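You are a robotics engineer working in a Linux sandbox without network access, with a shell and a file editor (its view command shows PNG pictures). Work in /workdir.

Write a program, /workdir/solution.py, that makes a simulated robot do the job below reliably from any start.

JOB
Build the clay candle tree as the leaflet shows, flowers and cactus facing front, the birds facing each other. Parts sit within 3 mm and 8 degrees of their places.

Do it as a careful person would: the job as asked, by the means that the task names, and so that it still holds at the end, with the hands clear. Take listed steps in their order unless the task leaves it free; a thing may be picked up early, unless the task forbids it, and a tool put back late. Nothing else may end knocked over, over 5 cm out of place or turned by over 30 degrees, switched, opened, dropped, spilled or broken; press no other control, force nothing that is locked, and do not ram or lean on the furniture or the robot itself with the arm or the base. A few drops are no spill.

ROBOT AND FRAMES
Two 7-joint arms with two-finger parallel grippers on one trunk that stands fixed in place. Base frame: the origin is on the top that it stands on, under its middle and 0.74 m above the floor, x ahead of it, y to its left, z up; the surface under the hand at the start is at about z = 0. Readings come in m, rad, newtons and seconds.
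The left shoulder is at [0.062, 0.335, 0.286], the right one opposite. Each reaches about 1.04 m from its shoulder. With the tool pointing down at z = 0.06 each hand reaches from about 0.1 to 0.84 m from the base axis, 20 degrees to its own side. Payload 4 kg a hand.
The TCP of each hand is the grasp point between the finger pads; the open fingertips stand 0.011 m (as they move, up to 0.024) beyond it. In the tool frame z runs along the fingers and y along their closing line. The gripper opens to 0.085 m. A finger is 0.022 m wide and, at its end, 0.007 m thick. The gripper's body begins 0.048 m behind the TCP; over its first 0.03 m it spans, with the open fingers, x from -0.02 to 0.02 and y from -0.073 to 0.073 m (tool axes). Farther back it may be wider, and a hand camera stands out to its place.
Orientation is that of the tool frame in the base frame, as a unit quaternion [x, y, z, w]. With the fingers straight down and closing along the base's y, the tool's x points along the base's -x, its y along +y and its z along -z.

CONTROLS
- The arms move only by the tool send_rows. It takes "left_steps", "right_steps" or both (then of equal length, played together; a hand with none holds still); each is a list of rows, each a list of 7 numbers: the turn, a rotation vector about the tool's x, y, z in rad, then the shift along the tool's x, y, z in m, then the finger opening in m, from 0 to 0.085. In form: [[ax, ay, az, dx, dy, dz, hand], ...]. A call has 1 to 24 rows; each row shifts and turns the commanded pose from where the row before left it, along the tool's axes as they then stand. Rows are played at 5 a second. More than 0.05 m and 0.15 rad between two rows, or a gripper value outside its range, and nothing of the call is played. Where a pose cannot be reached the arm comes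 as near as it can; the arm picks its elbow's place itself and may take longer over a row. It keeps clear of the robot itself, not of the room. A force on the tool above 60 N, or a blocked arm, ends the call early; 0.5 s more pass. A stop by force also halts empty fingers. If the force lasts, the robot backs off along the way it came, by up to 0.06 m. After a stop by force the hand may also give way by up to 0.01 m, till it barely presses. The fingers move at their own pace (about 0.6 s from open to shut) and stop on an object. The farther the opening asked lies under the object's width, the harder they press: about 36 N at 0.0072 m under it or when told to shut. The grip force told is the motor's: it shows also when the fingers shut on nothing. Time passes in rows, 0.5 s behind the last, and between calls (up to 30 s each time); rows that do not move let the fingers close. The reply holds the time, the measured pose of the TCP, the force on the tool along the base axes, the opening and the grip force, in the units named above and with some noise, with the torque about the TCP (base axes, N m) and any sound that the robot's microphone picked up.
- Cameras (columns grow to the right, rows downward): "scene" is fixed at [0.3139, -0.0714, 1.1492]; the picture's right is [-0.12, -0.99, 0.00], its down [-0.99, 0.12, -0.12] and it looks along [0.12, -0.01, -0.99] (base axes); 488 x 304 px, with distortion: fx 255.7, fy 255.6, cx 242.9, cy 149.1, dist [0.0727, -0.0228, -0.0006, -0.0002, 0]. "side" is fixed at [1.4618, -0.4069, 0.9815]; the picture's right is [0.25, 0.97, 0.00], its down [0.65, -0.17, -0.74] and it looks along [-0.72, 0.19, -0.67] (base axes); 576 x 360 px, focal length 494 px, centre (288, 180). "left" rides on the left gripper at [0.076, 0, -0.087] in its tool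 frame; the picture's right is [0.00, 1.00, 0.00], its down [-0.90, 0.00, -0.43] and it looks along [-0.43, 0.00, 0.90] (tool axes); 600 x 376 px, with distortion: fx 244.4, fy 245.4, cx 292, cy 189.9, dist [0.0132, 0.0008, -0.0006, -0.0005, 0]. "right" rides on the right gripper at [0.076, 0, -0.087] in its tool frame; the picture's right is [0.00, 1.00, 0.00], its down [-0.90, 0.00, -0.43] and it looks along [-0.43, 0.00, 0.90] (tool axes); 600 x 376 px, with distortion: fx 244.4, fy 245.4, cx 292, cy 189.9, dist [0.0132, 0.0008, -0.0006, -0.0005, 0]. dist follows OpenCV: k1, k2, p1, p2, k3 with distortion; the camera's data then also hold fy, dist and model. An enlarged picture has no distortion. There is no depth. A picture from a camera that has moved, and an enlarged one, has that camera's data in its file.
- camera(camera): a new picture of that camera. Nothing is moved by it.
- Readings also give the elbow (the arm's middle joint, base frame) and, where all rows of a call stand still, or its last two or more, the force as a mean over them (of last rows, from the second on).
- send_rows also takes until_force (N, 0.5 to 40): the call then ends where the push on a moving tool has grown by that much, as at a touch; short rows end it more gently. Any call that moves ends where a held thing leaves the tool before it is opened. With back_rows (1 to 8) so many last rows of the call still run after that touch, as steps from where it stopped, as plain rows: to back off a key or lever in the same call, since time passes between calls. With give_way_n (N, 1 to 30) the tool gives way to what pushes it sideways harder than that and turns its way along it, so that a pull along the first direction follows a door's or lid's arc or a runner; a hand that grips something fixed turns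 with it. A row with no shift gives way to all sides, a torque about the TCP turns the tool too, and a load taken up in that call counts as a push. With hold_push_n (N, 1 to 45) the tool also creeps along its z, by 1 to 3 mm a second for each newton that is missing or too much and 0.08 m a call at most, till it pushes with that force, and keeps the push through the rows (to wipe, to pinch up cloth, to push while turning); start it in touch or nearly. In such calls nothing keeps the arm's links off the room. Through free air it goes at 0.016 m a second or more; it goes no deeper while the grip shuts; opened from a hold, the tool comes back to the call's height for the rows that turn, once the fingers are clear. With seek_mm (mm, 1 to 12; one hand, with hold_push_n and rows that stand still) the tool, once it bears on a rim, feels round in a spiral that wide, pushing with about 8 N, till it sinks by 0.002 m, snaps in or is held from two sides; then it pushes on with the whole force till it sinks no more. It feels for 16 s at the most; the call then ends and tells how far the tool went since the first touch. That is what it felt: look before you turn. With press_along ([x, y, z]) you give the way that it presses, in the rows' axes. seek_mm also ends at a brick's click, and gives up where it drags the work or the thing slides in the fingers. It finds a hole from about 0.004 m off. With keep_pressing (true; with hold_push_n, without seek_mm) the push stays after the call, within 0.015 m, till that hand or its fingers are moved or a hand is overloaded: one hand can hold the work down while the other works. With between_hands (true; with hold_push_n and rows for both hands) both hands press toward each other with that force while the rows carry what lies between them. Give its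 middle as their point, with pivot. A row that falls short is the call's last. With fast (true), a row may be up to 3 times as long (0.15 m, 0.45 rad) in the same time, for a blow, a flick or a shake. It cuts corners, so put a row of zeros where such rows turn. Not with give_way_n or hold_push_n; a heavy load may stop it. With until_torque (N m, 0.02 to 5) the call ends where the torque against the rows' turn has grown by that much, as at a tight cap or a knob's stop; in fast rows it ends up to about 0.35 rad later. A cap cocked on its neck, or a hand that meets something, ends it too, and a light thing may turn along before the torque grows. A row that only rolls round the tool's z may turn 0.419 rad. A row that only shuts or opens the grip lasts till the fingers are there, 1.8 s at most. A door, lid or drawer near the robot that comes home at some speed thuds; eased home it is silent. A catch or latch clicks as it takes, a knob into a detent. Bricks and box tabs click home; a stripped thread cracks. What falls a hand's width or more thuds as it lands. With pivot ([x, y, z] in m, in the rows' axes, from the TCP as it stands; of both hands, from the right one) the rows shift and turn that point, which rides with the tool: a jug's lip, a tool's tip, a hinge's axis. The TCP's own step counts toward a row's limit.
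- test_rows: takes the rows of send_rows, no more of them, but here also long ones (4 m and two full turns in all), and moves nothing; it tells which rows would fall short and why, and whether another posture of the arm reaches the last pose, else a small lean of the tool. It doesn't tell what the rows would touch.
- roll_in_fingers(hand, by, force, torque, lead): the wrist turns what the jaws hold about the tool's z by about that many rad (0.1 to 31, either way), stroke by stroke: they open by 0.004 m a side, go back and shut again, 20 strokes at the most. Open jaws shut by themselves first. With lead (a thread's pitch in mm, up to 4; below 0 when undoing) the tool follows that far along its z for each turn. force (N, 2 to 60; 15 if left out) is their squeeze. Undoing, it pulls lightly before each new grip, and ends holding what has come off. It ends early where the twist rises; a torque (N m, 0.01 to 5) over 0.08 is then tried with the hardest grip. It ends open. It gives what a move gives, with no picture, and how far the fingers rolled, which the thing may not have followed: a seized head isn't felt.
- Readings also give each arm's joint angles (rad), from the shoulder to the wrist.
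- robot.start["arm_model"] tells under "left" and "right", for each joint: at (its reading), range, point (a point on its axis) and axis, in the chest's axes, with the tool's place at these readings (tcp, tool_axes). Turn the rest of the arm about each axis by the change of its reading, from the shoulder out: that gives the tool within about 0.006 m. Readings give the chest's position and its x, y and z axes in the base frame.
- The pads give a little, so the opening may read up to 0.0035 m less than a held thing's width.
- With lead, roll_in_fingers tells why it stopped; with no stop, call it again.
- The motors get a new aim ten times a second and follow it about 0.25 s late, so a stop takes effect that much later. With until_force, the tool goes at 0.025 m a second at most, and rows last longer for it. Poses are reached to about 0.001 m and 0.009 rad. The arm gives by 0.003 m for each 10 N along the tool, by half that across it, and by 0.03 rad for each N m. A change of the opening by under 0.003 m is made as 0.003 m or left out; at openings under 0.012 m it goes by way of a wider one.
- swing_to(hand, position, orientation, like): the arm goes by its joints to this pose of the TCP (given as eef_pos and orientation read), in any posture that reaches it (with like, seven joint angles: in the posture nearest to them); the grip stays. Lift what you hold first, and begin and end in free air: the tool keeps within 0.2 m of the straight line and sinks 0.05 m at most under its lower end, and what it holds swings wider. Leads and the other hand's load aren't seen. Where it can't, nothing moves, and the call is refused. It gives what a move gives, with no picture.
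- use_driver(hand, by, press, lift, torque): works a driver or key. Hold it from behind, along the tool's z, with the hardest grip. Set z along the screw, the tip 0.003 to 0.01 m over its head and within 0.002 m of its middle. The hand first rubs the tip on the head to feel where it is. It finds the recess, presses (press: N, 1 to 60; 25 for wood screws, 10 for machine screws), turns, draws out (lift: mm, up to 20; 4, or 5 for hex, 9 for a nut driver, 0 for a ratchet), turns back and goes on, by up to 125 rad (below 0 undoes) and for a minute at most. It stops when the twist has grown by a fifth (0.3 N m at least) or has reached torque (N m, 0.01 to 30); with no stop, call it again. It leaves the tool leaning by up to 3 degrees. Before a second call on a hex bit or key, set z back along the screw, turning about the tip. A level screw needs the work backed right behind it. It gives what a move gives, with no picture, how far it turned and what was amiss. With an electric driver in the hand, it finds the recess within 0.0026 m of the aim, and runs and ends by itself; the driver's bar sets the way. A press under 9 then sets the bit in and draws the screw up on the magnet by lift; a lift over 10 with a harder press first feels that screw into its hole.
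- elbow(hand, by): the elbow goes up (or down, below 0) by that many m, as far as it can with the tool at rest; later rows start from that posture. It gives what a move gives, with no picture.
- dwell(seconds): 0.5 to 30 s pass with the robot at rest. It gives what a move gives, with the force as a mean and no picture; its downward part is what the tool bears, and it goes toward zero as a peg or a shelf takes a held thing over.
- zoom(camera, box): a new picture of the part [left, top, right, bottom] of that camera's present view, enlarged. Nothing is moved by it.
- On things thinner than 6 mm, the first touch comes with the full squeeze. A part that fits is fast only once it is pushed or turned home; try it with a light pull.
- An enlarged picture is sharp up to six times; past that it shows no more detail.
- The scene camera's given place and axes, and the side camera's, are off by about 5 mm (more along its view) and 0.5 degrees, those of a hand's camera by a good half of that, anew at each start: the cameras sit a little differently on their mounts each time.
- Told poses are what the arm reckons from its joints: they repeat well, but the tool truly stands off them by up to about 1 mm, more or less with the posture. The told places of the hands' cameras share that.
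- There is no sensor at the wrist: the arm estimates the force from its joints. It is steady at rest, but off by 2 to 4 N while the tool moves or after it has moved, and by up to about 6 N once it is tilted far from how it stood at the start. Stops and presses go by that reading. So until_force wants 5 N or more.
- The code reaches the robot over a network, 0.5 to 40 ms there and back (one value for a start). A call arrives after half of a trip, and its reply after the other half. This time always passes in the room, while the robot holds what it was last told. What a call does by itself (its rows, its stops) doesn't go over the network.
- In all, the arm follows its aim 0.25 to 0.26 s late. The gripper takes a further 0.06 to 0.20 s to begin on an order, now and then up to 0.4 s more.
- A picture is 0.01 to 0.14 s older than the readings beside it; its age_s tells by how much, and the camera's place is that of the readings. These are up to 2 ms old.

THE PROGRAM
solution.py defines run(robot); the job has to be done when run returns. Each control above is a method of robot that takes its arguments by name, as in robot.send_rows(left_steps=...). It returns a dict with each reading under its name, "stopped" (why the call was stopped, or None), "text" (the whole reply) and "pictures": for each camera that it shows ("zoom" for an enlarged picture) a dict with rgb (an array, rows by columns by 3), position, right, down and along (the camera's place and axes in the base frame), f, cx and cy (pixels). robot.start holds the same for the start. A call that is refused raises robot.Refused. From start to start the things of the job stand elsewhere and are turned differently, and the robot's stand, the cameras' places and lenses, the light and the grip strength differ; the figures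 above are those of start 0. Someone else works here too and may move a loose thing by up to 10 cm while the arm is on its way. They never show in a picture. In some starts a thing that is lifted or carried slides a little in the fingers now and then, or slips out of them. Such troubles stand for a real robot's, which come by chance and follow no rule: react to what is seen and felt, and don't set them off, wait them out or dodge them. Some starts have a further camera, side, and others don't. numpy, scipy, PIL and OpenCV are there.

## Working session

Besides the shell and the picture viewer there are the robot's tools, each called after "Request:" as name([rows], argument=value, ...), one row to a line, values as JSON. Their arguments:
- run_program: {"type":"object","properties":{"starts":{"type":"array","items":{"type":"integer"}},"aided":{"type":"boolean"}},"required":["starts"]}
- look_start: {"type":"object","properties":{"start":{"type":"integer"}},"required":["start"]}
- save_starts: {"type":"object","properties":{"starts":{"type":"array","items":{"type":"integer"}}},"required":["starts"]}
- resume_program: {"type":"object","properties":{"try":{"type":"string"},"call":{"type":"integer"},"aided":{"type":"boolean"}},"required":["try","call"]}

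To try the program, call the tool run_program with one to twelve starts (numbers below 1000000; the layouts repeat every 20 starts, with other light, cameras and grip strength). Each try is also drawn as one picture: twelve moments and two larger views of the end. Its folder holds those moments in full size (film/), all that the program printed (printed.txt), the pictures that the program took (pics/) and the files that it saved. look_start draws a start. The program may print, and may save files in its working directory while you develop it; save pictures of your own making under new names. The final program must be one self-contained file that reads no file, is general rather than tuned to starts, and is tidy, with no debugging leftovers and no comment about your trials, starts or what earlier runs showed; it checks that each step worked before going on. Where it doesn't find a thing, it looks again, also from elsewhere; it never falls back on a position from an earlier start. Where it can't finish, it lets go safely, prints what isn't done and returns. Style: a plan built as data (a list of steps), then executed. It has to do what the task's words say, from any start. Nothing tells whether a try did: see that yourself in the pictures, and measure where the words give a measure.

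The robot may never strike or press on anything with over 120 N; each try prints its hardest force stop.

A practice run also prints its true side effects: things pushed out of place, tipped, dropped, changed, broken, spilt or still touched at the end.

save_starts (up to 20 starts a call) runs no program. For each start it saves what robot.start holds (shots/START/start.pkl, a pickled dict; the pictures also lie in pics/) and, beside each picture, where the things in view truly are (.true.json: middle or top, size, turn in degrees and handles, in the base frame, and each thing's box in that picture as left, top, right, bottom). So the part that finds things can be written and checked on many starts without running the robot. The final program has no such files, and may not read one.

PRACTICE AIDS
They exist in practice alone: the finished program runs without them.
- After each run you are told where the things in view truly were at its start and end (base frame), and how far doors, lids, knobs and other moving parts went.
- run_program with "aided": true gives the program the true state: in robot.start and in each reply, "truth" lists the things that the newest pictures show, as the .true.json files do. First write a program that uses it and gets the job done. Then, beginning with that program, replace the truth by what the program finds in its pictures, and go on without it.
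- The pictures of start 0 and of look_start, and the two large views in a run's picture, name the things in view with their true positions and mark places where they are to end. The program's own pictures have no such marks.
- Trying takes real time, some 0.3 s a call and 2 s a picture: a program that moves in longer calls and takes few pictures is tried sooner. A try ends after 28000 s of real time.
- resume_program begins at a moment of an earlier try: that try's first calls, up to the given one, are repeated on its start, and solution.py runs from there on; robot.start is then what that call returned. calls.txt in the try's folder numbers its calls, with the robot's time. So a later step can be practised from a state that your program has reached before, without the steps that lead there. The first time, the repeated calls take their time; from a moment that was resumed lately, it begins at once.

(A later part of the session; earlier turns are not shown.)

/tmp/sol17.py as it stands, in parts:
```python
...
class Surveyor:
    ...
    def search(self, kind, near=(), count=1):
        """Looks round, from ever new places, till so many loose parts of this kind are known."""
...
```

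Request:
run_program(starts=[61,62,63,64,66,67,68,70], aided=true)

```text
start 61: the program ran to its end; ended at 382 s after 240 calls; force stops 0; side effects: tree yellow0 is still touched; picture: runs/017_start61/film.png
truly, at the start (base frame, m): clay tree foot middle [0.355, -0.216, 0.103], turned 118.0 degrees; long bough middle [0.476, -0.009, 0.028], turned 139.0 degrees; tall bead middle [0.468, -0.426, 0.021], turned 76.0 degrees; short bough middle [0.662, -0.224, 0.025], turned 126.0 degrees; short bead middle [0.146, -0.166, 0.011], turned 161.0 degrees; clay cactus middle [0.314, 0.124, 0.029], turned 81.0 degrees; clay pineapple middle [0.292, 0.028, 0.027], turned -127.0 degrees; clay pineapple middle [0.212, 0.229, 0.027], turned 153.0 degrees; yellow clay flower middle [0.578, -0.295, 0.025], turned 141.0 degrees; yellow clay flower middle [0.16, -0.008, 0.025], turned -73.0 degrees; pink clay flower middle [0.508, -0.301, 0.025], turned 165.0 degrees; pink clay flower middle [0.24, -0.058, 0.025], turned 163.0 degrees; clay bird middle [0.631, -0.334, 0.023], turned 142.0 degrees; clay bird middle [0.135, 0.061, 0.023], turned 107.0 degrees; candle cup middle [0.43, -0.077, 0.018], turned 42.0 degrees; candle cup middle [0.311, -0.029, 0.018], turned 54.0 degrees
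truly, at the end (base frame, m): clay tree foot middle [0.355, -0.216, 0.103], turned 118.0 degrees; long bough middle [0.355, -0.215, 0.104], turned 117.0 degrees; tall bead middle [0.468, -0.426, 0.021], turned 76.0 degrees; short bough middle [0.662, -0.224, 0.025], turned 126.0 degrees; short bead middle [0.146, -0.166, 0.011], turned 161.0 degrees; clay cactus middle [0.409, -0.187, 0.052], turned 118.0 degrees; clay pineapple middle [0.414, -0.234, 0.05], turned 127.0 degrees; clay pineapple middle [0.373, -0.157, 0.05], turned 160.0 degrees; yellow clay flower middle [0.239, -0.369, 0.05], turned 36.0 degrees; yellow clay flower middle [0.329, -0.165, 0.122], turned -63.0 degrees; pink clay flower middle [0.508, -0.301, 0.025], turned 165.0 degrees; pink clay flower middle [0.24, -0.058, 0.025], turned 163.0 degrees; clay bird middle [0.631, -0.334, 0.023], turned 142.0 degrees; clay bird middle [0.135, 0.061, 0.023], turned 107.0 degrees; candle cup middle [0.43, -0.077, 0.018], turned 42.0 degrees; candle cup middle [0.311, -0.029, 0.018], turned 54.0 degrees

start 62: the program ran to its end; ended at 670 s after 366 calls; force stops 0; side effects: none; picture: runs/017_start62/film.png
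truly, at the start (base frame, m): clay tree foot middle [0.299, -0.157, 0.103], turned -83.0 degrees; long bough middle [0.459, -0.088, 0.028], turned 138.0 degrees; tall bead middle [0.498, -0.242, 0.021], turned -145.0 degrees; short bough middle [0.749, -0.297, 0.025], turned 177.0 degrees; short bead middle [0.151, 0.277, 0.011], turned -14.0 degrees; clay cactus middle [0.328, 0.07, 0.029], turned 107.0 degrees; clay pineapple middle [0.115, 0.046, 0.027], turned -18.0 degrees; clay pineapple middle [0.023, 0.1, 0.027], turned -146.0 degrees; yellow clay flower middle [0.587, -0.238, 0.025], turned 135.0 degrees; yellow clay flower middle [0.08, -0.035, 0.025], turned 166.0 degrees; pink clay flower middle [0.416, -0.268, 0.025], turned 166.0 degrees; pink clay flower middle [0.287, 0.045, 0.025], turned 142.0 degrees; clay bird middle [0.591, -0.324, 0.023], turned 118.0 degrees; clay bird middle [0.196, 0.142, 0.023], turned 129.0 degrees; candle cup middle [0.386, -0.356, 0.018], turned -63.0 degrees; candle cup middle [0.113, -0.235, 0.018], turned -180.0 degrees
truly, at the end (base frame, m): clay tree foot middle [0.299, -0.157, 0.103], turned -83.0 degrees; long bough middle [0.299, -0.157, 0.104], turned 97.0 degrees; tall bead middle [0.299, -0.157, 0.123], turned -81.0 degrees; short bough middle [0.299, -0.157, 0.169], turned -83.0 degrees; short bead middle [0.149, 0.273, 0.011], turned -19.0 degrees; clay cactus middle [0.239, -0.164, 0.052], turned 97.0 degrees; clay pineapple middle [0.251, -0.119, 0.05], turned 16.0 degrees; clay pineapple middle [0.261, -0.205, 0.05], turned -156.0 degrees; yellow clay flower middle [0.306, -0.212, 0.122], turned 97.0 degrees; yellow clay flower middle [0.292, -0.101, 0.122], turned 98.0 degrees; pink clay flower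 middle [0.312, -0.258, 0.128], turned 97.0 degrees; pink clay flower middle [0.287, -0.056, 0.128], turned 97.0 degrees; clay bird middle [0.591, -0.324, 0.023], turned 118.0 degrees; clay bird middle [0.196, 0.142, 0.023], turned 129.0 degrees; candle cup middle [0.386, -0.356, 0.018], turned -63.0 degrees; candle cup middle [0.113, -0.235, 0.018], turned -180.0 degrees

start 63: the program ran to its end; ended at 595 s after 350 calls; force stops 0; side effects: none; picture: runs/017_start63/film.png
truly, at the start (base frame, m): clay tree foot middle [0.299, -0.182, 0.103], turned 133.0 degrees; long bough middle [0.46, -0.034, 0.028], turned 143.0 degrees; tall bead middle [0.425, -0.249, 0.021], turned -118.0 degrees; short bough middle [0.691, -0.216, 0.025], turned 146.0 degrees; short bead middle [0.225, 0.241, 0.011], turned 114.0 degrees; clay cactus middle [0.226, 0.156, 0.029], turned 121.0 degrees; clay pineapple middle [0.164, 0.215, 0.027], turned -162.0 degrees; clay pineapple middle [0.407, -0.114, 0.027], turned -56.0 degrees; yellow clay flower middle [0.627, -0.256, 0.025], turned -110.0 degrees; yellow clay flower middle [0.093, -0.026, 0.025], turned 138.0 degrees; pink clay flower middle [0.432, -0.383, 0.025], turned 164.0 degrees; pink clay flower middle [0.13, 0.028, 0.025], turned 135.0 degrees; clay bird middle [0.651, -0.349, 0.023], turned 143.0 degrees; clay bird middle [0.159, 0.092, 0.023], turned 136.0 degrees; candle cup middle [0.723, -0.438, 0.018], turned -25.0 degrees; candle cup middle [0.163, -0.056, 0.018], turned 50.0 degrees
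truly, at the end (base frame, m): clay tree foot middle [0.299, -0.182, 0.103], turned 133.0 degrees; long bough middle [0.298, -0.182, 0.104], turned 133.0 degrees; tall bead middle [0.298, -0.182, 0.123], turned -139.0 degrees; short bough middle [0.447, -0.105, 0.016], turned 120.0 degrees; short bead middle [0.225, 0.241, 0.011], turned 114.0 degrees; clay cactus middle [0.343, -0.141, 0.052], turned 132.0 degrees; clay pineapple middle [0.301, -0.121, 0.05], turned -137.0 degrees; clay pineapple middle [0.359, -0.184, 0.05], turned -73.0 degrees; yellow clay flower middle [0.337, -0.223, 0.122], turned -47.0 degrees; yellow clay flower middle [0.26, -0.141, 0.122], turned -47.0 degrees; pink clay flower middle [0.368, -0.256, 0.128], turned 132.0 degrees; pink clay flower middle [0.229, -0.108, 0.128], turned 131.0 degrees; clay bird middle [0.651, -0.349, 0.023], turned 143.0 degrees; clay bird middle [0.159, 0.092, 0.023], turned 136.0 degrees; candle cup middle [0.723, -0.438, 0.018], turned -25.0 degrees; candle cup middle [0.163, -0.056, 0.018], turned 50.0 degrees

start 64: the program ran to its end; ended at 1135 s after 673 calls; force stops 0; side effects: none; picture: runs/017_start64/film.png
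truly, at the start (base frame, m): clay tree foot middle [0.336, -0.274, 0.103], turned 137.0 degrees; long bough middle [0.48, -0.108, 0.028], turned 131.0 degrees; tall bead middle [0.442, -0.197, 0.021], turned 163.0 degrees; short bough middle [0.694, -0.326, 0.025], turned 110.0 degrees; short bead middle [0.211, 0.116, 0.011], turned 112.0 degrees; clay cactus middle [0.287, 0.079, 0.029], turned -101.0 degrees; clay pineapple middle [0.347, 0.096, 0.027], turned -108.0 degrees; clay pineapple middle [0.014, 0.17, 0.027], turned -79.0 degrees; yellow clay flower middle [0.518, -0.299, 0.025], turned 143.0 degrees; yellow clay flower middle [0.152, -0.198, 0.025], turned 137.0 degrees; pink clay flower middle [0.521, -0.387, 0.025], turned 79.0 degrees; pink clay flower middle [0.181, -0.081, 0.025], turned 141.0 degrees; clay bird middle [0.649, -0.424, 0.023], turned 115.0 degrees; clay bird middle [0.172, 0.034, 0.023], turned 120.0 degrees; candle cup middle [0.619, -0.672, 0.018], turned -70.0 degrees; candle cup middle [0.317, -0.09, 0.018], turned 142.0 degrees
truly, at the end (base frame, m): clay tree foot middle [0.336, -0.274, 0.103], turned 137.0 degrees; long bough middle [0.335, -0.274, 0.104], turned 137.0 degrees; tall bead middle [0.335, -0.274, 0.123], turned 50.0 degrees; short bough middle [0.335, -0.274, 0.169], turned 136.0 degrees; short bead middle [0.335, -0.274, 0.181], turned 47.0 degrees; clay cactus middle [0.377, -0.229, 0.052], turned -67.0 degrees; clay pineapple middle [0.333, -0.214, 0.05], turned -64.0 degrees; clay pineapple middle [0.396, -0.272, 0.05], turned -79.0 degrees; yellow clay flower middle [0.376, -0.312, 0.122], turned 138.0 degrees; yellow clay flower middle [0.294, -0.236, 0.122], turned 137.0 degrees; pink clay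 flower middle [0.41, -0.343, 0.128], turned 136.0 degrees; pink clay flower middle [0.26, -0.205, 0.128], turned 137.0 degrees; clay bird middle [0.39, -0.326, 0.203], turned 136.0 degrees; clay bird middle [0.281, -0.222, 0.203], turned -44.0 degrees; candle cup middle [0.223, -0.171, 0.138], turned 48.0 degrees; candle cup middle [0.335, -0.274, 0.21], turned 111.0 degrees

start 66: the program ran to its end; ended at 598 s after 335 calls; force stops 0; side effects: tree pink1 is still touched; picture: runs/017_start66/film.png
truly, at the start (base frame, m): clay tree foot middle [0.3, -0.102, 0.103], turned 39.0 degrees; long bough middle [0.49, 0.018, 0.028], turned 131.0 degrees; tall bead middle [0.393, -0.267, 0.021], turned -64.0 degrees; short bough middle [0.727, -0.302, 0.025], turned 131.0 degrees; short bead middle [0.054, 0.216, 0.011], turned 179.0 degrees; clay cactus middle [0.131, 0.114, 0.029], turned 168.0 degrees; clay pineapple middle [0.222, 0.272, 0.027], turned 18.0 degrees; clay pineapple middle [0.121, 0.269, 0.027], turned 152.0 degrees; yellow clay flower middle [0.622, -0.24, 0.025], turned 139.0 degrees; yellow clay flower middle [0.095, -0.07, 0.025], turned 47.0 degrees; pink clay flower middle [0.583, -0.195, 0.025], turned 123.0 degrees; pink clay flower middle [0.19, -0.005, 0.025], turned 118.0 degrees; clay bird middle [0.551, -0.4, 0.023], turned 157.0 degrees; clay bird middle [0.088, 0.053, 0.023], turned 170.0 degrees; candle cup middle [0.457, -0.193, 0.018], turned -29.0 degrees; candle cup middle [0.236, 0.186, 0.018], turned 160.0 degrees
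truly, at the end (base frame, m): clay tree foot middle [0.3, -0.102, 0.103], turned 39.0 degrees; long bough middle [0.3, -0.102, 0.104], turned 39.0 degrees; tall bead middle [0.393, -0.267, 0.021], turned -64.0 degrees; short bough middle [0.727, -0.302, 0.025], turned 131.0 degrees; short bead middle [0.054, 0.216, 0.011], turned 179.0 degrees; clay cactus middle [0.339, -0.149, 0.052], turned -140.0 degrees; clay pineapple middle [0.294, -0.162, 0.05], turned 28.0 degrees; clay pineapple middle [0.361, -0.108, 0.05], turned -156.0 degrees; yellow clay flower middle [0.343, -0.066, 0.122], turned -140.0 degrees; yellow clay flower middle [0.256, -0.138, 0.122], turned -142.0 degrees; pink clay flower middle [0.221, -0.167, 0.128], turned -141.0 degrees; pink clay flower middle [0.574, -0.139, 0.121], turned 163.0 degrees; clay bird middle [0.551, -0.4, 0.023], turned 157.0 degrees; clay bird middle [0.088, 0.053, 0.023], turned 170.0 degrees; candle cup middle [0.457, -0.193, 0.018], turned -29.0 degrees; candle cup middle [0.236, 0.186, 0.018], turned 160.0 degrees

start 67: the program ran to its end; ended at 682 s after 401 calls; force stops 1, the hardest at 67 N; side effects: none; picture: runs/017_start67/film.png
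truly, at the start (base frame, m): clay tree foot middle [0.343, -0.217, 0.103], turned -41.0 degrees; long bough middle [0.475, -0.062, 0.028], turned 143.0 degrees; tall bead middle [0.199, -0.129, 0.021], turned -144.0 degrees; short bough middle [0.664, -0.251, 0.025], turned 132.0 degrees; short bead middle [0.134, -0.029, 0.011], turned 50.0 degrees; clay cactus middle [0.26, 0.116, 0.029], turned 110.0 degrees; clay pineapple middle [0.057, 0.067, 0.027], turned 60.0 degrees; clay pineapple middle [0.311, 0.072, 0.027], turned 117.0 degrees; yellow clay flower middle [0.538, -0.229, 0.025], turned 160.0 degrees; yellow clay flower middle [0.215, 0.017, 0.025], turned 117.0 degrees; pink clay flower middle [0.555, -0.323, 0.025], turned 102.0 degrees; pink clay flower middle [0.203, -0.042, 0.025], turned 123.0 degrees; clay bird middle [0.545, -0.414, 0.023], turned 155.0 degrees; clay bird middle [0.18, 0.127, 0.023], turned 69.0 degrees; candle cup middle [0.455, -0.351, 0.018], turned -70.0 degrees; candle cup middle [0.275, -0.087, 0.018], turned 67.0 degrees
truly, at the end (base frame, m): clay tree foot middle [0.343, -0.217, 0.103], turned -41.0 degrees; long bough middle [0.343, -0.217, 0.104], turned 140.0 degrees; tall bead middle [0.343, -0.217, 0.123], turned 140.0 degrees; short bough middle [0.343, -0.217, 0.169], turned 139.0 degrees; short bead middle [0.146, -0.086, 0.011], turned 45.0 degrees; clay cactus middle [0.303, -0.263, 0.052], turned 140.0 degrees; clay pineapple middle [0.348, -0.278, 0.05], turned -41.0 degrees; clay pineapple middle [0.282, -0.221, 0.05], turned 135.0 degrees; yellow clay flower middle [0.385, -0.254, 0.122], turned 140.0 degrees; yellow clay flower middle [0.3, -0.181, 0.122], turned 139.0 degrees; pink clay flower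 middle [0.42, -0.283, 0.128], turned 139.0 degrees; pink clay flower middle [0.265, -0.151, 0.128], turned 140.0 degrees; clay bird middle [0.545, -0.414, 0.023], turned 155.0 degrees; clay bird middle [0.18, 0.127, 0.023], turned 69.0 degrees; candle cup middle [0.455, -0.351, 0.018], turned -70.0 degrees; candle cup middle [0.275, -0.087, 0.018], turned 67.0 degrees

start 68: the program ran to its end; ended at 1157 s after 598 calls; force stops 0; side effects: none; picture: runs/017_start68/film.png
truly, at the start (base frame, m): clay tree foot middle [0.34, -0.11, 0.103], turned 52.0 degrees; long bough middle [0.529, -0.045, 0.028], turned 135.0 degrees; tall bead middle [0.561, -0.437, 0.021], turned -83.0 degrees; short bough middle [0.705, -0.246, 0.025], turned -27.0 degrees; short bead middle [0.192, -0.063, 0.011], turned -43.0 degrees; clay cactus middle [0.359, 0.109, 0.029], turned 136.0 degrees; clay pineapple middle [0.308, 0.141, 0.027], turned -164.0 degrees; clay pineapple middle [0.09, -0.035, 0.027], turned 36.0 degrees; yellow clay flower middle [0.559, -0.154, 0.025], turned 42.0 degrees; yellow clay flower middle [0.204, 0.03, 0.025], turned 169.0 degrees; pink clay flower middle [0.521, -0.219, 0.025], turned 138.0 degrees; pink clay flower middle [0.238, -0.029, 0.025], turned 160.0 degrees; clay bird middle [0.552, -0.293, 0.023], turned 143.0 degrees; clay bird middle [0.151, 0.084, 0.023], turned 140.0 degrees; candle cup middle [0.417, -0.278, 0.018], turned 98.0 degrees; candle cup middle [-0.042, 0.103, 0.018], turned 136.0 degrees
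truly, at the end (base frame, m): clay tree foot middle [0.34, -0.11, 0.103], turned 52.0 degrees; long bough middle [0.34, -0.11, 0.104], turned 59.0 degrees; tall bead middle [0.34, -0.11, 0.123], turned -32.0 degrees; short bough middle [0.368, -0.101, 0.068], turned 59.0 degrees; short bead middle [0.192, -0.063, 0.011], turned -43.0 degrees; clay cactus middle [0.388, -0.147, 0.052], turned -127.0 degrees; clay pineapple middle [0.403, -0.103, 0.051], turned -179.0 degrees; clay pineapple middle [0.348, -0.17, 0.05], turned -67.0 degrees; yellow clay flower middle [0.368, -0.062, 0.122], turned 59.0 degrees; yellow clay flower middle [0.311, -0.157, 0.122], turned -122.0 degrees; pink clay flower middle [0.392, -0.022, 0.128], turned -165.0 degrees; pink clay flower middle [0.287, -0.197, 0.128], turned 59.0 degrees; clay bird middle [0.552, -0.293, 0.023], turned 143.0 degrees; clay bird middle [0.151, 0.084, 0.023], turned 140.0 degrees; candle cup middle [0.417, -0.278, 0.018], turned 98.0 degrees; candle cup middle [-0.042, 0.103, 0.018], turned 136.0 degrees

start 70: the program ran to its end; ended at 860 s after 541 calls; force stops 0; side effects: none; picture: runs/017_start70/film.png
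truly, at the start (base frame, m): clay tree foot middle [0.342, 0.133, 0.103], turned 139.0 degrees; long bough middle [0.507, 0.026, 0.028], turned 41.0 degrees; tall bead middle [-0.01, -0.106, 0.021], turned -152.0 degrees; short bough middle [0.248, -0.213, 0.025], turned 28.0 degrees; short bead middle [0.238, 0.013, 0.011], turned 161.0 degrees; clay cactus middle [0.463, 0.197, 0.029], turned 51.0 degrees; clay pineapple middle [0.444, 0.282, 0.027], turned -49.0 degrees; clay pineapple middle [0.585, 0.563, 0.027], turned -135.0 degrees; yellow clay flower middle [0.312, -0.094, 0.025], turned 74.0 degrees; yellow clay flower middle [0.596, 0.295, 0.025], turned 137.0 degrees; pink clay flower middle [0.296, -0.032, 0.025], turned 60.0 degrees; pink clay flower middle [0.523, 0.183, 0.025], turned 62.0 degrees; clay bird middle [0.173, -0.154, 0.023], turned 65.0 degrees; clay bird middle [0.671, 0.252, 0.023], turned 70.0 degrees; candle cup middle [0.108, -0.24, 0.018], turned -131.0 degrees; candle cup middle [0.733, 0.326, 0.018], turned -5.0 degrees
truly, at the end (base frame, m): clay tree foot middle [0.342, 0.133, 0.103], turned 139.0 degrees; long bough middle [0.342, 0.133, 0.104], turned 139.0 degrees; tall bead middle [0.342, 0.133, 0.123], turned -43.0 degrees; short bough middle [0.342, 0.134, 0.169], turned 140.0 degrees; short bead middle [0.342, 0.133, 0.181], turned -131.0 degrees; clay cactus middle [0.382, 0.179, 0.052], turned 136.0 degrees; clay pineapple middle [0.403, 0.137, 0.05], turned -73.0 degrees; clay pineapple middle [0.337, 0.194, 0.05], turned -139.0 degrees; yellow clay flower middle [0.299, 0.169, 0.122], turned 141.0 degrees; yellow clay flower middle [0.384, 0.096, 0.122], turned 140.0 degrees; pink clay flower middle [0.264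, 0.199, 0.128], turned 139.0 degrees; pink clay flower middle [0.419, 0.067, 0.128], turned 140.0 degrees; clay bird middle [0.285, 0.182, 0.203], turned -41.0 degrees; clay bird middle [0.4, 0.085, 0.203], turned 140.0 degrees; candle cup middle [0.226, 0.231, 0.138], turned -109.0 degrees; candle cup middle [0.457, 0.034, 0.138], turned -45.0 degrees
```

```bash
cd /workdir/dev; python3 sum.py 17 | cut -c1-1500; cat /tmp/simA.txt | cut -c1-250
```

```text
== 61: placed 5; 240  382.4 END cpu 175 | 0:N drops right yellow flower:0.5 right pink flower:0.1 | touch(right pineapple) x4 | 199:N DROP yellow flower [493,-279,129] | 201:N miss yellow_flower[493,-279]0.60 | 201:the part slipped out (right yellow flower) | 201:N review 5 | 216:N put_down yellow flower 1 | 224:E yellow flower [228,-342,37] -> [238,-370,8] yaw 16.0 36.0 tilt 99 | 227:N miss yellow_flower[228,-342]0.00 | 227:the yellow flower is not where it was (right yellow flower) | 240:N put_down yellow flower 1 | 240:there is no place for the yellow flower (right yellow flower) | 240:N put_down yellow flower 0 | 240:there is no place for the yellow flower (right yellow flower) | 240:N put_down yellow flower 0 | 240:there is no place for the yellow flower (right yellow flower) | 240:N put_down yellow flower 0 | 240:there is no place for the yellow flower (right yellow flower) | 240:N put_down yellow flower 0 | 240:there is no place for the yellow flower (right yellow flower) | 240:N put_down yellow flower 0 | 240:there is no place for the yellow flower (right yellow flower) | 240:N put_down yellow flower 0 | 240:there is no place for the yellow flower (right yellow flower) | 240:N put_down yellow flower 0 | 240:there is no place for the yellow flower (right yellow flower) | 240:N put_down yellow flower 0 | 240:there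 is no place for the yellow flower (right yellow flower)
== 62: placed 10; 366  670.0 END cpu 203 | 0:N drops left pineapple:0.3 short bead:0.0 | 54:N put_down cactus 1 | 98:N DROP pineapple [130,37,88] | 100:N miss pineapple[130,37]0.60 | 100:the part slipped out (left pineapple) | 334:N DROP short bead [152,277,42] | 336:N miss short_bead[152,277]0.60 | 336:the part slipped out (short bead) | 338:N make_room short_bead[149,259]0.60L 1 | 343:there is no room to move the short bead (short bead) | 343:N make_room short_bead[149,259]0.60L 1 | 345:there is no room to move the short bead (short bead) | 345:N make_room short_bead[149,259]0.60L 1 | 350:there is no room to move the short bead (short bead) | 350:N make_room short_bead[151,265]0.60L 1 | 357:there is no room to move the short bead (short bead) | 357:N make_room short_bead[151,265]0.60L 1 | 361:there is no room to move the short bead (short bead) | 361:N make_room short_bead[147,259]0.60L 1 | 365:there is no room to move the short bead (short bead)
== 63: placed 9; 350  595.4 END cpu 160 | 0:N drops short bough:0.8 short bead:0.4 | 262:N DROP short bough [388,-159,226] | 264:N miss short_bough[388,-159]0.60 | 264:the part slipped out (short bough) | 264:N review 9 | 284:N make_room short_bough[430,-114]0.59L 1 | 287:there is no room to move the short bough (short bough) | 287:N make_room short_bough[430,-114]0.59L 1 | 290:there is no room to move the short bough (short bough) | 315:no short bough is to be seen (short bough) x2 | 344:N make_room short_bough[429,-114]0.53L 1 | 347:there is no room to move the short bough (short bough) | 347:N make_room short_bough[429,-114]0.53L 1 | 349:there is no room to move the short bough (short bough)
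== 64: placed 19; 673 1134.6 END cpu 320 | 0:N drops left pineapple:0.0 tall bead:0.9 | 70:N DROP pineapple [347,96,74] | 72:N miss pineapple[347,96]0.60 | 72:the part slipped out (left pineapple) | 112:N put_down pineapple 1 | 283:N DROP tall bead [385,-258,218] | 284:E yellow flower [377,-312,122] -> [373,-317,122] yaw 137.0 143.0 tilt 0 | 284:E yellow flower [295,-237,122] -> [299,-233,122] yaw 137.0 131.0 tilt 0 | 284:E pink flower [411,-343,128] -> [403,-351,128] yaw 136.0 130.0 tilt 0 | 284:E pink flower [261,-205,128] -> [268,-198,128] yaw 137.0 131.0 tilt 0 | 285:E tall bead [452,-376,19] -> [529,-387,19] yaw -8.0 -8.0 tilt 90 | 285:N miss tall_bead[385,-257]0.60 | 285:the part slipped out (tall bead) | 285:N review 8 | 286:E tall bead [529,-387,19] -> [546,-389,19] yaw -8.0 -8.0 tilt 90 | 297:N adjust cactus | 297:there is no way to take the cactus (tall bead) | 297:N adjust cactus | 297:there is no way to take the cactus (tall bead) | 297:N adjust left yellow flower | 311:E yellow flower [373,-317,122] -> [377,-312,122] yaw 143.0 137.0 tilt 0 | 311:E yellow flower [299,-233,122] -> [296,-236,122] yaw 131.0 136.0 tilt 0 | 311:E pink flower [403,-351,128] -> [410,-344,128] yaw 130.0 135.0 tilt 0 | 311:E pink flower [268,-198,128] -> [262,-204,128] yaw 131.0 136.0 tilt 0 | 314:N review 8 | 340:N put_down tall bead 1 | touch(tall bead) | 503:E pink flower [262,-204,128] -> [259,-207,129] yaw 136.0 138.0 tilt 1 | 561:N miss candle[556,-596]0.60 | 561:the candle is not wh
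== 66: placed 7; 335  597.9 END cpu 224 | 0:N drops left pink flower:0.8 short bead:0.6 | 199:N DROP pink flower [220,-67,151] | 201:N miss pink_flower[220,-66]0.60 | 201:the part slipped out (left pink flower) | 201:N review 6 | 247:N put_down pink flower 1 | 255:E pink flower [471,-89,34] -> [447,-115,8] yaw 134.0 138.0 tilt 99 | 257:N miss pink_flower[472,-89]0.00 | 257:the pink flower is not where it was (right pink flower) | 267:N put_down pink flower 1 | 274:E pink flower [472,-90,38] -> [441,-113,8] yaw 134.0 147.0 tilt 99 | 276:N miss pink_flower[471,-90]0.00 | 276:the pink flower is not where it was (right pink flower) | 286:N put_down pink flower 1 | 294:E pink flower [470,-89,37] -> [463,-119,8] yaw 165.0 147.0 tilt 99 | 297:N miss pink_flower[470,-89]0.00 | 297:the pink flower is not where it was (right pink flower) | 308:N put_down pink flower 1 | 313:there is no way to set the pink flower down (right pink flower) | 313:N put_down pink flower 0 | 319:E pink flower [471,-89,42] -> [433,-122,8] yaw 134.0 112.0 tilt 99 | 321:N miss pink_flower[471,-89]0.00 | 321:the pink flower is not where it was (right pink flower) | 332:N put_down pink flower 1 | 335:there is no way to set the pink flower down (right pink flower) | 335:N put_down pink flower 0 | 335:there is no place for the pink flower (right pink flower) | 335:N put_down pink flower 0 | 335:there is no place for the pink flower (right pink flower) | 335:N put_down pink flower 0 | 335:there is no place for the p
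== 67: placed 10; 400  682.4 END cpu 175 | 0:N drops short bough:0.0 short bead:0.2 | 243:R swing_to it found no way there; nothing moved | 245:STOP the force on the tool passed | 245:the arm was stopped on its way (tall bead) | 245:N put_down tall bead 0 | 286:N DROP short bough [663,-251,70] | 288:N miss short_bough[663,-251]0.60 | 288:the part slipped out (short bough) | 323:N DROP short bead [153,-73,75] | 325:N miss short_bead[152,-73]0.60 | 325:the part slipped out (short bead) | 325:N review 10 | 342:the fingers did not get hold of the short bead (short bead) x3 | 371:N miss short_bead[144,-91]0.60L | 371:the short bead is not where it was (short bead) | 386:the fingers did not get hold of the short bead (short bead) x2
== 68: placed 9; 597 1157.0 END cpu 318 | 0:N drops left candle:0.0 short bough:0.9 | 278:N DROP short bough [391,-104,223] | 279:E pineapple [400,-101,50] -> [402,-103,51] yaw 171.0 175.0 tilt 6 | 279:E pink flower [402,-29,128] -> [398,-25,128] yaw -127.0 -172.0 tilt 2 | 280:N miss short_bough[392,-103]0.60 | 280:the part slipped out (short bough) | 280:N review 9 | 329:no short bough is to be seen (short bough) | 329:N adjust left yellow flower | 344:N review 9 | 357:R swing_to it found no way there; nothing moved | 363:N adjust right pink flower | 368:E short bough [368,-101,72] -> [368,-101,68] yaw 58.0 59.0 tilt 72 | 368:E yellow flower [373,-65,122] -> [369,-62,121] yaw 53.0 57.0 tilt 1 | 368:E yellow flower [305,-154,122] -> [309,-156,122] yaw -128.0 -123.0 tilt 1 | 368:E pink flower [401,-27,128] -> [394,-23,126] yaw -174.0 -166.0 tilt 1 | 368:E pink flower [277,-191,128] -> [285,-196,129] yaw 52.0 57.0 tilt 1 | touch(short bough) | 369:the fingers did not get hold of the pink flower (short bough) | 369:N adjust right pink flower | touch(short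 bough) | 376:the fingers did not get hold of the pink flower (short bough) | 405:no short bough is to be seen (short bough) x2 | 484:there is no free way (short bough) | 517:no short bough is to be seen (short bough) x3
== 70: placed 18; 541  860.5 END cpu 231 | 0:N drops tall bead:0.4 right pineapple:0.7 | 102:N DROP pineapple [578,472,112] | 104:N miss pineapple[578,472]0.60 | 104:the part slipped out (right pineapple) | 260:N DROP tall bead [176,-47,131] | 262:N miss tall_bead[176,-47]0.60 | 262:the part slipped out (tall bead) | 262:N review 8 | 282:N put_down tall bead 1 | 513:E candle cup [456,35,142] -> [457,34,138] yaw -45.0 -45.0 tilt 0 | 519:there is no way to take the candle (right candle) | 519:N make_room candle[273,-78]0.60L 1 | 521:there is no room to move the candle (right candle) | 521:N make_room candle[273,-78]0.60L 1 | 526:there is no room to move the candle (right candle) | 526:N make_room candle[273,-78]0.60L 1 | 528:there is no room to move the candle (right candle) | 528:N make_room candle[271,-78]0.60L 1 | 534:there is no room to move the candle (right candle) | 534:N make_room candle[271,-76]0.60L 1 | 538:there is no room to move the candle (right candle) | 538:N make_room candle[273,-78]0.60L 1 | 540:there is no room to move the candle (right candle)
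0 FAIL long bough t102 sw20 cpu126 DROP long bough[479,-114]L90 r121 [slip] p:long_bough [no place for the long bough] p:long_bough [no place for the long bough] p:long_bough [no place for the long bough] p:long_bough [no place for the long bough] p:
1 FAIL right candle t445 sw92 cpu284 DROP left candle[64,-51]L90 r334 [slip] m:candle [no room to move the candle] m:candle [no room to move the candle] m:candle [no room to move the candle] m:candle [no room to move the candle] m:candle [no room to 
2 FAIL right bird t292 sw52 cpu297 DROP left bird[269,64]L88 r223 [slip] p:bird [no place for the bird] p:bird [no place for the bird] p:bird [no place for the bird] p:bird [no place for the bird] p:bird [no place for the bird] p:bird [no place for t
3 FAIL right yellow flower t142 sw29 cpu175 DROP right yellow flower[93,-67]L101 r235 [slip] p:yellow_flower [no place for the yellow flower] p:yellow_flower [no place for the yellow flower] p:yellow_flower [no place for the yellow flower] p:yellow_f
4 ok t431 sw78 cpu146 DROP top cup[327,-112]L60 r162 [slip] p:cup
5 FAIL tall bead t253 sw47 cpu147 p:pink_flower DROP tall bead[255,-203]L90 r101 [slip] m:tall_bead [no room to move the tall bead] m:tall_bead [no room to move the tall bead] m:tall_bead [no room to move the tall bead] m:tall_bead [no room to move t
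6 FAIL short bough t274 sw55 cpu85 DROP short bough[497,-128]L106 r198 [slip] m:short_bough p:cup m:short_bough [no room to move the short bough] m:short_bough [no room to move the short bough] m:short_bough [no room to move the short bough] m:short_
7 ok t466 sw87 cpu145 DROP left pineapple[349,-120]L85 r97 [slip] p:pineapple
8 FAIL right pink flower t213 sw46 cpu70 DROP left pink flower[278,-208]L101 r116 [slip] m:pink_flower [no room to move the pink flower] m:pink_flower [no room to move the pink flower] m:pink_flower [no room to move the pink flower] m:pink_flower [no
9 ok t471 sw93 cpu114 DROP top cup[332,-106]L117 r132 [slip] p:cup
10 ok t437 sw75 cpu104 DROP top cup[227,23]L60 r159 [slip] p:cup
11 ok t499 sw95 cpu123 m:candle p:candle DROP right yellow flower[321,-274]L101 r154 [slip] p:yellow_flower
```

```bash
cd /workdir/dev; cat > a.py <<'EOF'
import glob,re,numpy as np
from collections import Counter
tot=Counter();runs=0;withs=0
for f in sorted(glob.glob('/workdir/runs/01[0-7]_*/log.txt')):
    k=0;out=[];t0=0;low=False;picks=0
    for l in open(f):
        w=l.split()
        if 'grip' in l and ' 0 -> ' in l: k=0;t0=float(w[1]);low=False;picks+=1
        if 'lowered' in l or 'STOPPED' in l: low=True
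        m=re.search(r'in hand .* change \[(.*?)\]\[(.*?)\]',l)
        if m:
            k+=1;d=np.linalg.norm(eval(m[1]));a=np.linalg.norm(eval(m[2]))
            if (d>1.0 or a>3) and not low: out.append(f'{k}@{float(w[1])-t0:.0f}s:{d:.1f}/{a:.0f}');tot[k]+=1
    runs+=1;withs+=bool(out)
    if out: print(f.split('/')[-2],picks,*out)
print(runs,withs,tot)
EOF
../py a.py; cat /tmp/simA.txt | tail -8 | cut -c1-250
```

```text
010_start9 6 1@10s:1.0/1 1@10s:1.4/1 1@10s:1.5/0 1@4s:1.2/1 1@6s:2.3/0
011_start0 4 1@9s:1.9/10
011_start1 2 1@7s:2.5/1
011_start2 8 1@8s:2.8/1
011_start9 17 1@4s:1.1/7 1@5s:3.0/2
012_start0 17 1@5s:0.2/14 1@6s:2.2/2 1@4s:3.5/3
012_start11 9 1@6s:0.1/3 1@8s:0.2/4 1@9s:0.1/4 1@7s:3.9/9
012_start13 17 1@6s:7.6/4 3@17s:1.7/2
012_start3 20 1@8s:4.9/2
012_start4 19 2@12s:3.5/1 2@7s:4.8/3 1@4s:1.1/2
012_start6 9 1@6s:5.0/1 1@5s:4.0/11
012_start7 18 1@5s:0.1/7 1@10s:3.9/1 1@5s:8.6/4
013_start0 18 1@5s:5.0/2 1@6s:1.1/2
014_start21 19 1@4s:0.3/7 1@8s:0.5/9
014_start22 19 1@7s:0.2/5
014_start25 21 1@6s:0.1/3 1@5s:1.0/16 1@6s:3.8/3 2@12s:6.4/1 1@14s:0.2/8
016_start43 20 1@12s:0.7/8 1@5s:0.4/7
016_start44 20 1@6s:4.9/0 1@4s:0.5/11 1@6s:0.2/4 1@5s:0.6/8 1@4s:4.0/0
016_start45 22 1@4s:0.8/12 1@10s:0.2/11
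016_start47 5 1@14s:0.3/4
016_start51 20 1@6s:0.8/7
016_start56 19 1@8s:2.5/0
016_start57 21 1@5s:3.9/1 1@6s:1.8/2
017_start61 8 1@5s:5.0/1
017_start64 28 1@22s:2.3/2 2@24s:3.4/4 1@6s:1.7/6 1@5s:0.1/7
017_start66 14 1@13s:1.4/5 1@14s:3.7/8
52 26 Counter({1: 54, 2: 4, 3: 1})
5 FAIL tall bead t253 sw47 cpu147 p:pink_flower DROP tall bead[255,-203]L90 r101 [slip] m:tall_bead [no room to move the tall bead] m:tall_bead [no room to move the tall bead] m:tall_bead [no room to move the tall bead] m:tall_bead [no room to move t
6 FAIL short bough t274 sw55 cpu85 DROP short bough[497,-128]L106 r198 [slip] m:short_bough p:cup m:short_bough [no room to move the short bough] m:short_bough [no room to move the short bough] m:short_bough [no room to move the short bough] m:short_
7 ok t466 sw87 cpu145 DROP left pineapple[349,-120]L85 r97 [slip] p:pineapple
8 FAIL right pink flower t213 sw46 cpu70 DROP left pink flower[278,-208]L101 r116 [slip] m:pink_flower [no room to move the pink flower] m:pink_flower [no room to move the pink flower] m:pink_flower [no room to move the pink flower] m:pink_flower [no
9 ok t471 sw93 cpu114 DROP top cup[332,-106]L117 r132 [slip] p:cup
10 ok t437 sw75 cpu104 DROP top cup[227,23]L60 r159 [slip] p:cup
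11 ok t499 sw95 cpu123 m:candle p:candle DROP right yellow flower[321,-274]L101 r154 [slip] p:yellow_flower
12 ok t575 sw102 cpu126 m:pink_flower p:pink_flower DROP left cup[86,-161]L180 r216 [slip] p:cupx2
```

```bash
cd /workdir/dev; awk '$1>=238 && $1<=247' ../runs/017_start67/log.txt | grep -v "fit\|notice" | cut -c1-250; cat ../src/30_view.py | sed -n 95,224p
```

```text
 238  392.6   straight l 2.6 err [-0.1,0.2,-0.5] [0.2,-0.,-0.2] F [1.9,0.4,-1.5] 
 239  395.6   straight l 61.5 err [-0.1,0.4,0.] [0.1,-0.,-0.1] F [1.2,1.,0.6] {'until_force': 8}
 240  397.1   grip l 0 -> 0.0381 drift [0.1,-0.,-0.][0.,0.,0.]
 242  398.6   straight l 62.0 err [0.4,0.5,0.1] [0.1,0.1,-0.1] F [1.3,0.,-2.6] 
 243  411.2   swing l [1.29,0.24,0.08,1.68,-0.02,0.27,-0.47] off 0.04 [284.,-278.,403.]
 243  411.2 REFUSED swing_to it found no way there; nothing moved
 245  419.7 STOPPED send_rows stopped in row 14 (left hand): the force on the tool passed its limit at 67 N (the readings are from after the stop); the commanded pose is now the measured one
 245  419.7 SETBACK the arm was stopped on its way
 245  419.7 NOTE put_down tall bead 0
 246  426.6   swing l [0.72,0.72,0.,1.67,-0.55,0.29,-2.34] off 0.02 [512.,-126.,105.]
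 247  426.6   in hand [15.9,-0.1,41.1] change [0.2,-0.1,0.1][-0.1,-0.1,-0.] true [0.9,-1.9,0.6] yaw 0.4 tilt 0 foot [0.3,0.3,0.9] yaw -0.7 tilt 0 alike 0.49
    return (centres[:, None] + cubes @ axes.transpose(0, 2, 1)).reshape(-1, 3)


def render(view, solids):
    """The depth and the number of the nearest solid (or -1) at each pixel."""
    width, height = view.size
    depth, which = np.full((height, width), np.inf), np.full((height, width), -1)
    xs, ys = ((np.arange(n) + 0.5 - c) / view.focal for n, c in zip(view.size, view.centre))
    corners = corners_of(solids).reshape(-1, 8, 3)
    pixels, ahead = view.project(corners), view.local(corners)[..., 2].max(1) > 0
    lows = np.clip(pixels.min(1), 0, view.size).astype(int)
    highs = np.clip(pixels.max(1) + 1, 0, view.size).astype(int)
    for number in np.flatnonzero((highs > lows).all(1) & ahead):
        solid, (x0, y0), (x1, y1) = solids[number], lows[number], highs[number]
        shrink = np.linalg.inv(solid.axes)
        rays = [a * xs[x0:x1] + (b * ys[y0:y1, None] + c)
                for a, b, c in shrink @ view.frame[:3, :3]]
        with np.errstate(invalid="ignore", divide="ignore"):
            hit = first_hit(solid, shrink @ (view.eye - solid.centre), *rays)
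        patch = np.s_[y0:y1, x0:x1]
        nearer = (hit > 0) & (hit < depth[patch])
        depth[patch][nearer], which[patch][nearer] = hit[nearer], number
    return depth, which


def covered(view, solids, above=-np.inf):
    """The pixels that the solids cover or nearly cover, where they are higher than `above`."""
    small = View(view.frame, view.focal / 2, view.centre / 2, view.size // 2)
    depth, which = render(small, solids)
    heights = small.eye[2] + small.rays(pixel_grid(small))[..., 2] * np.minimum(depth, 9)
    size = 2 * int(0.012 * small.focal + 1) + 1
    mask = cv2.dilate(((which >= 0) & (heights > above)).astype(np.uint8), np.ones((size, size)))
    return cv2.resize(mask, tuple(view.size), interpolation=cv2.INTER_NEAREST) > 0


Outline = namedtuple("Outline", "points normals inner outer solid length")


def outline(view, solids, others=(), pixels=50000):
    """The visible colour edges of the solids, with the colours on their two sides."""
    window = view.window(corners_of(solids), pixels)
    if window is None:
        return None
    every = list(solids) + list(others) + view.robot
    depth, which = render(window, every)
    colours = np.array([solid.colour for solid in every] + [UNKNOWN])[which]
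    own = (which >= 0) & (which < len(solids))
    regions = np.where(own, colours, np.where(colours == UNKNOWN, UNKNOWN, colours + 16))
    padded = np.pad(regions, 1, mode="edge"), np.pad(depth, 1, mode="edge")
    found = []
    for dx, dy in ((1, 0), (-1, 0), (0, 1), (0, -1)):
        region, beyond = (np.roll(a, (-dy, -dx), (0, 1))[1:-1, 1:-1] for a in padded)
        mirrored = (region == UNKNOWN) & (beyond < depth + 0.04)  # the pads reflect what they hold
        rows, columns = np.nonzero(own & (region % 16 != colours) & (depth < beyond) & ~mirrored)
        found.append(np.stack([columns + 0.5 + dx / 2, rows + 0.5 + dy / 2, columns, rows,
                               region[rows, columns] % 16], 1))
    found = np.concatenate(found)
    columns, rows, outer = found[:, 2:].astype(int).T
    inner, normals = colours[rows, columns], np.zeros((len(found), 2))
    for colour in np.unique(inner):
        soft = cv2.GaussianBlur((regions == colour).astype(np.float32), (0, 0), 1.3)
        mine = inner == colour
        normals[mine] = -np.stack([g[rows[mine], columns[mine]] for g in np.gradient(soft)[::-1]], 1)
    points = window.eye + window.rays(found[:, :2]) * depth[rows, columns, None]
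    keep = (np.linalg.norm(normals, axis=1) > 0.12) & view.shows(view.project(points), 4)
    keep &= ~((inner == WHITE) & (outer == UNKNOWN))
    if keep.sum() < 8:
        return None
    length = keep.sum() * view.focal / window.focal
    keep = np.flatnonzero(keep)[::keep.sum() // 700 + 1]
    normals = unit(normals[keep]) @ window.frame[:3, :2].T @ view.frame[:3, :2]
    return Outline(points[keep], normals, inner[keep], outer[keep], which[rows, columns][keep], length)


HUES = {BLUE: (222, 22), GREEN: (138, 36), YELLOW: (46, 13), ORANGE: (17, 11), RED: (0, 10),
        PINK: (328, 18)}


def ramp(values, low, high):
    return np.clip((values - low) / (high - low), 0, 1)


def colour_shares(rgb, grey, shadows=False):
    """How much each pixel looks like each colour; grey is how the table top comes out.

    With `shadows`, the hues count in dark places too, and what is all but black may be any colour.
    """
    hue, strength, value = np.moveaxis(cv2.cvtColor((rgb / grey).astype(np.float32),
                                                    cv2.COLOR_RGB2HSV), -1, 0)
    vivid = ramp(strength, 0.22, 0.42) * ramp(value * strength, 0.05, 0.12)
    shares = np.zeros(hue.shape + (UNKNOWN + 1,), np.float32)
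    tinted = ramp(strength, 0.15, 0.35) * ramp(value * strength, 0.02, 0.05) if shadows else vivid
    for colour, (middle, width) in HUES.items():
        shares[..., colour] = tinted * ramp(np.abs(wrap(hue - middle, 360)), width + 5, width - 3)
    if shadows:
        shares[..., :WHITE] = np.maximum(shares[..., :WHITE], 0.7 * ramp(value, 0.25, 0.12)[..., None])
    shares[..., BLACK] = (1 - vivid) * ramp(value, 0.7, 0.4)
    shares[..., WHITE] = (1 - vivid) * ramp(value, 0.4, 0.7)
    shares[..., SHADE] = np.clip(1 - value / 1.5, 0, 1)
    shares[..., LIGHT] = (1 - vivid) * ramp(value, 0.95, 1.2)
    return shares


def find_edges(view, edges, pixels, reach, band):
    """How far along its normal each expected edge lies in the picture, and how plain it is.

    An edge is a sharp change with the right colours in bands on its two sides (all in pixels).
    """
    steps = np.arange(-2 * (reach + band) - 2, 2 * (reach + band) + 3) / 2
    rgb = view.sample(pixels[:, None] + steps[:, None] * edges.normals[:, None])
    rows = np.arange(len(pixels))
    beside_black = (edges.inner == BLACK) | (edges.outer == BLACK)
    shares = np.where(beside_black[:, None, None], colour_shares(rgb, view.grey),
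                      colour_shares(rgb, view.grey, shadows=True))
    inside = shares[rows, :, edges.inner] - shares[rows, :, edges.outer]
    brightness = np.log(rgb.sum(2) + 30)
    inside = np.where((edges.inner == SHADE)[:, None], -2 * brightness, inside)
    inside = np.where((edges.outer == SHADE)[:, None], 2 * brightness, inside)
    fall = np.float32([[1] * 2 * band + [0] + [-1] * 2 * band]) / (2 * band)
    contrast = np.clip(cv2.filter2D(inside.astype(np.float32), -1, fall), 0, 1)
    tone = np.sqrt(rgb / view.grey)
    sharpness = np.linalg.norm(np.roll(tone, 2, 1) - np.roll(tone, -2, 1), axis=2)
    nearness = (np.abs(steps) <= reach) * (1 - 0.35 * (steps / reach) ** 2)
    best = (contrast * sharpness / (sharpness + 0.3) * nearness).argmax(1)
    change = np.linalg.norm(np.roll(rgb, 1, 1) - np.roll(rgb, -1, 1), axis=2)
    around = np.clip(best[:, None] + np.arange(-4, 5), 1, len(steps) - 2)
    change = change[rows[:, None], around]
    peak = np.maximum(change - 0.6 * change.max(1, keepdims=True), 0) + 1e-6
    plain = ramp(contrast[rows, best], 0.1, 0.45) * ramp(sharpness[rows, best], 0.04, 0.14)
    return (peak * steps[around]).sum(1) / peak.sum(1), plain
```

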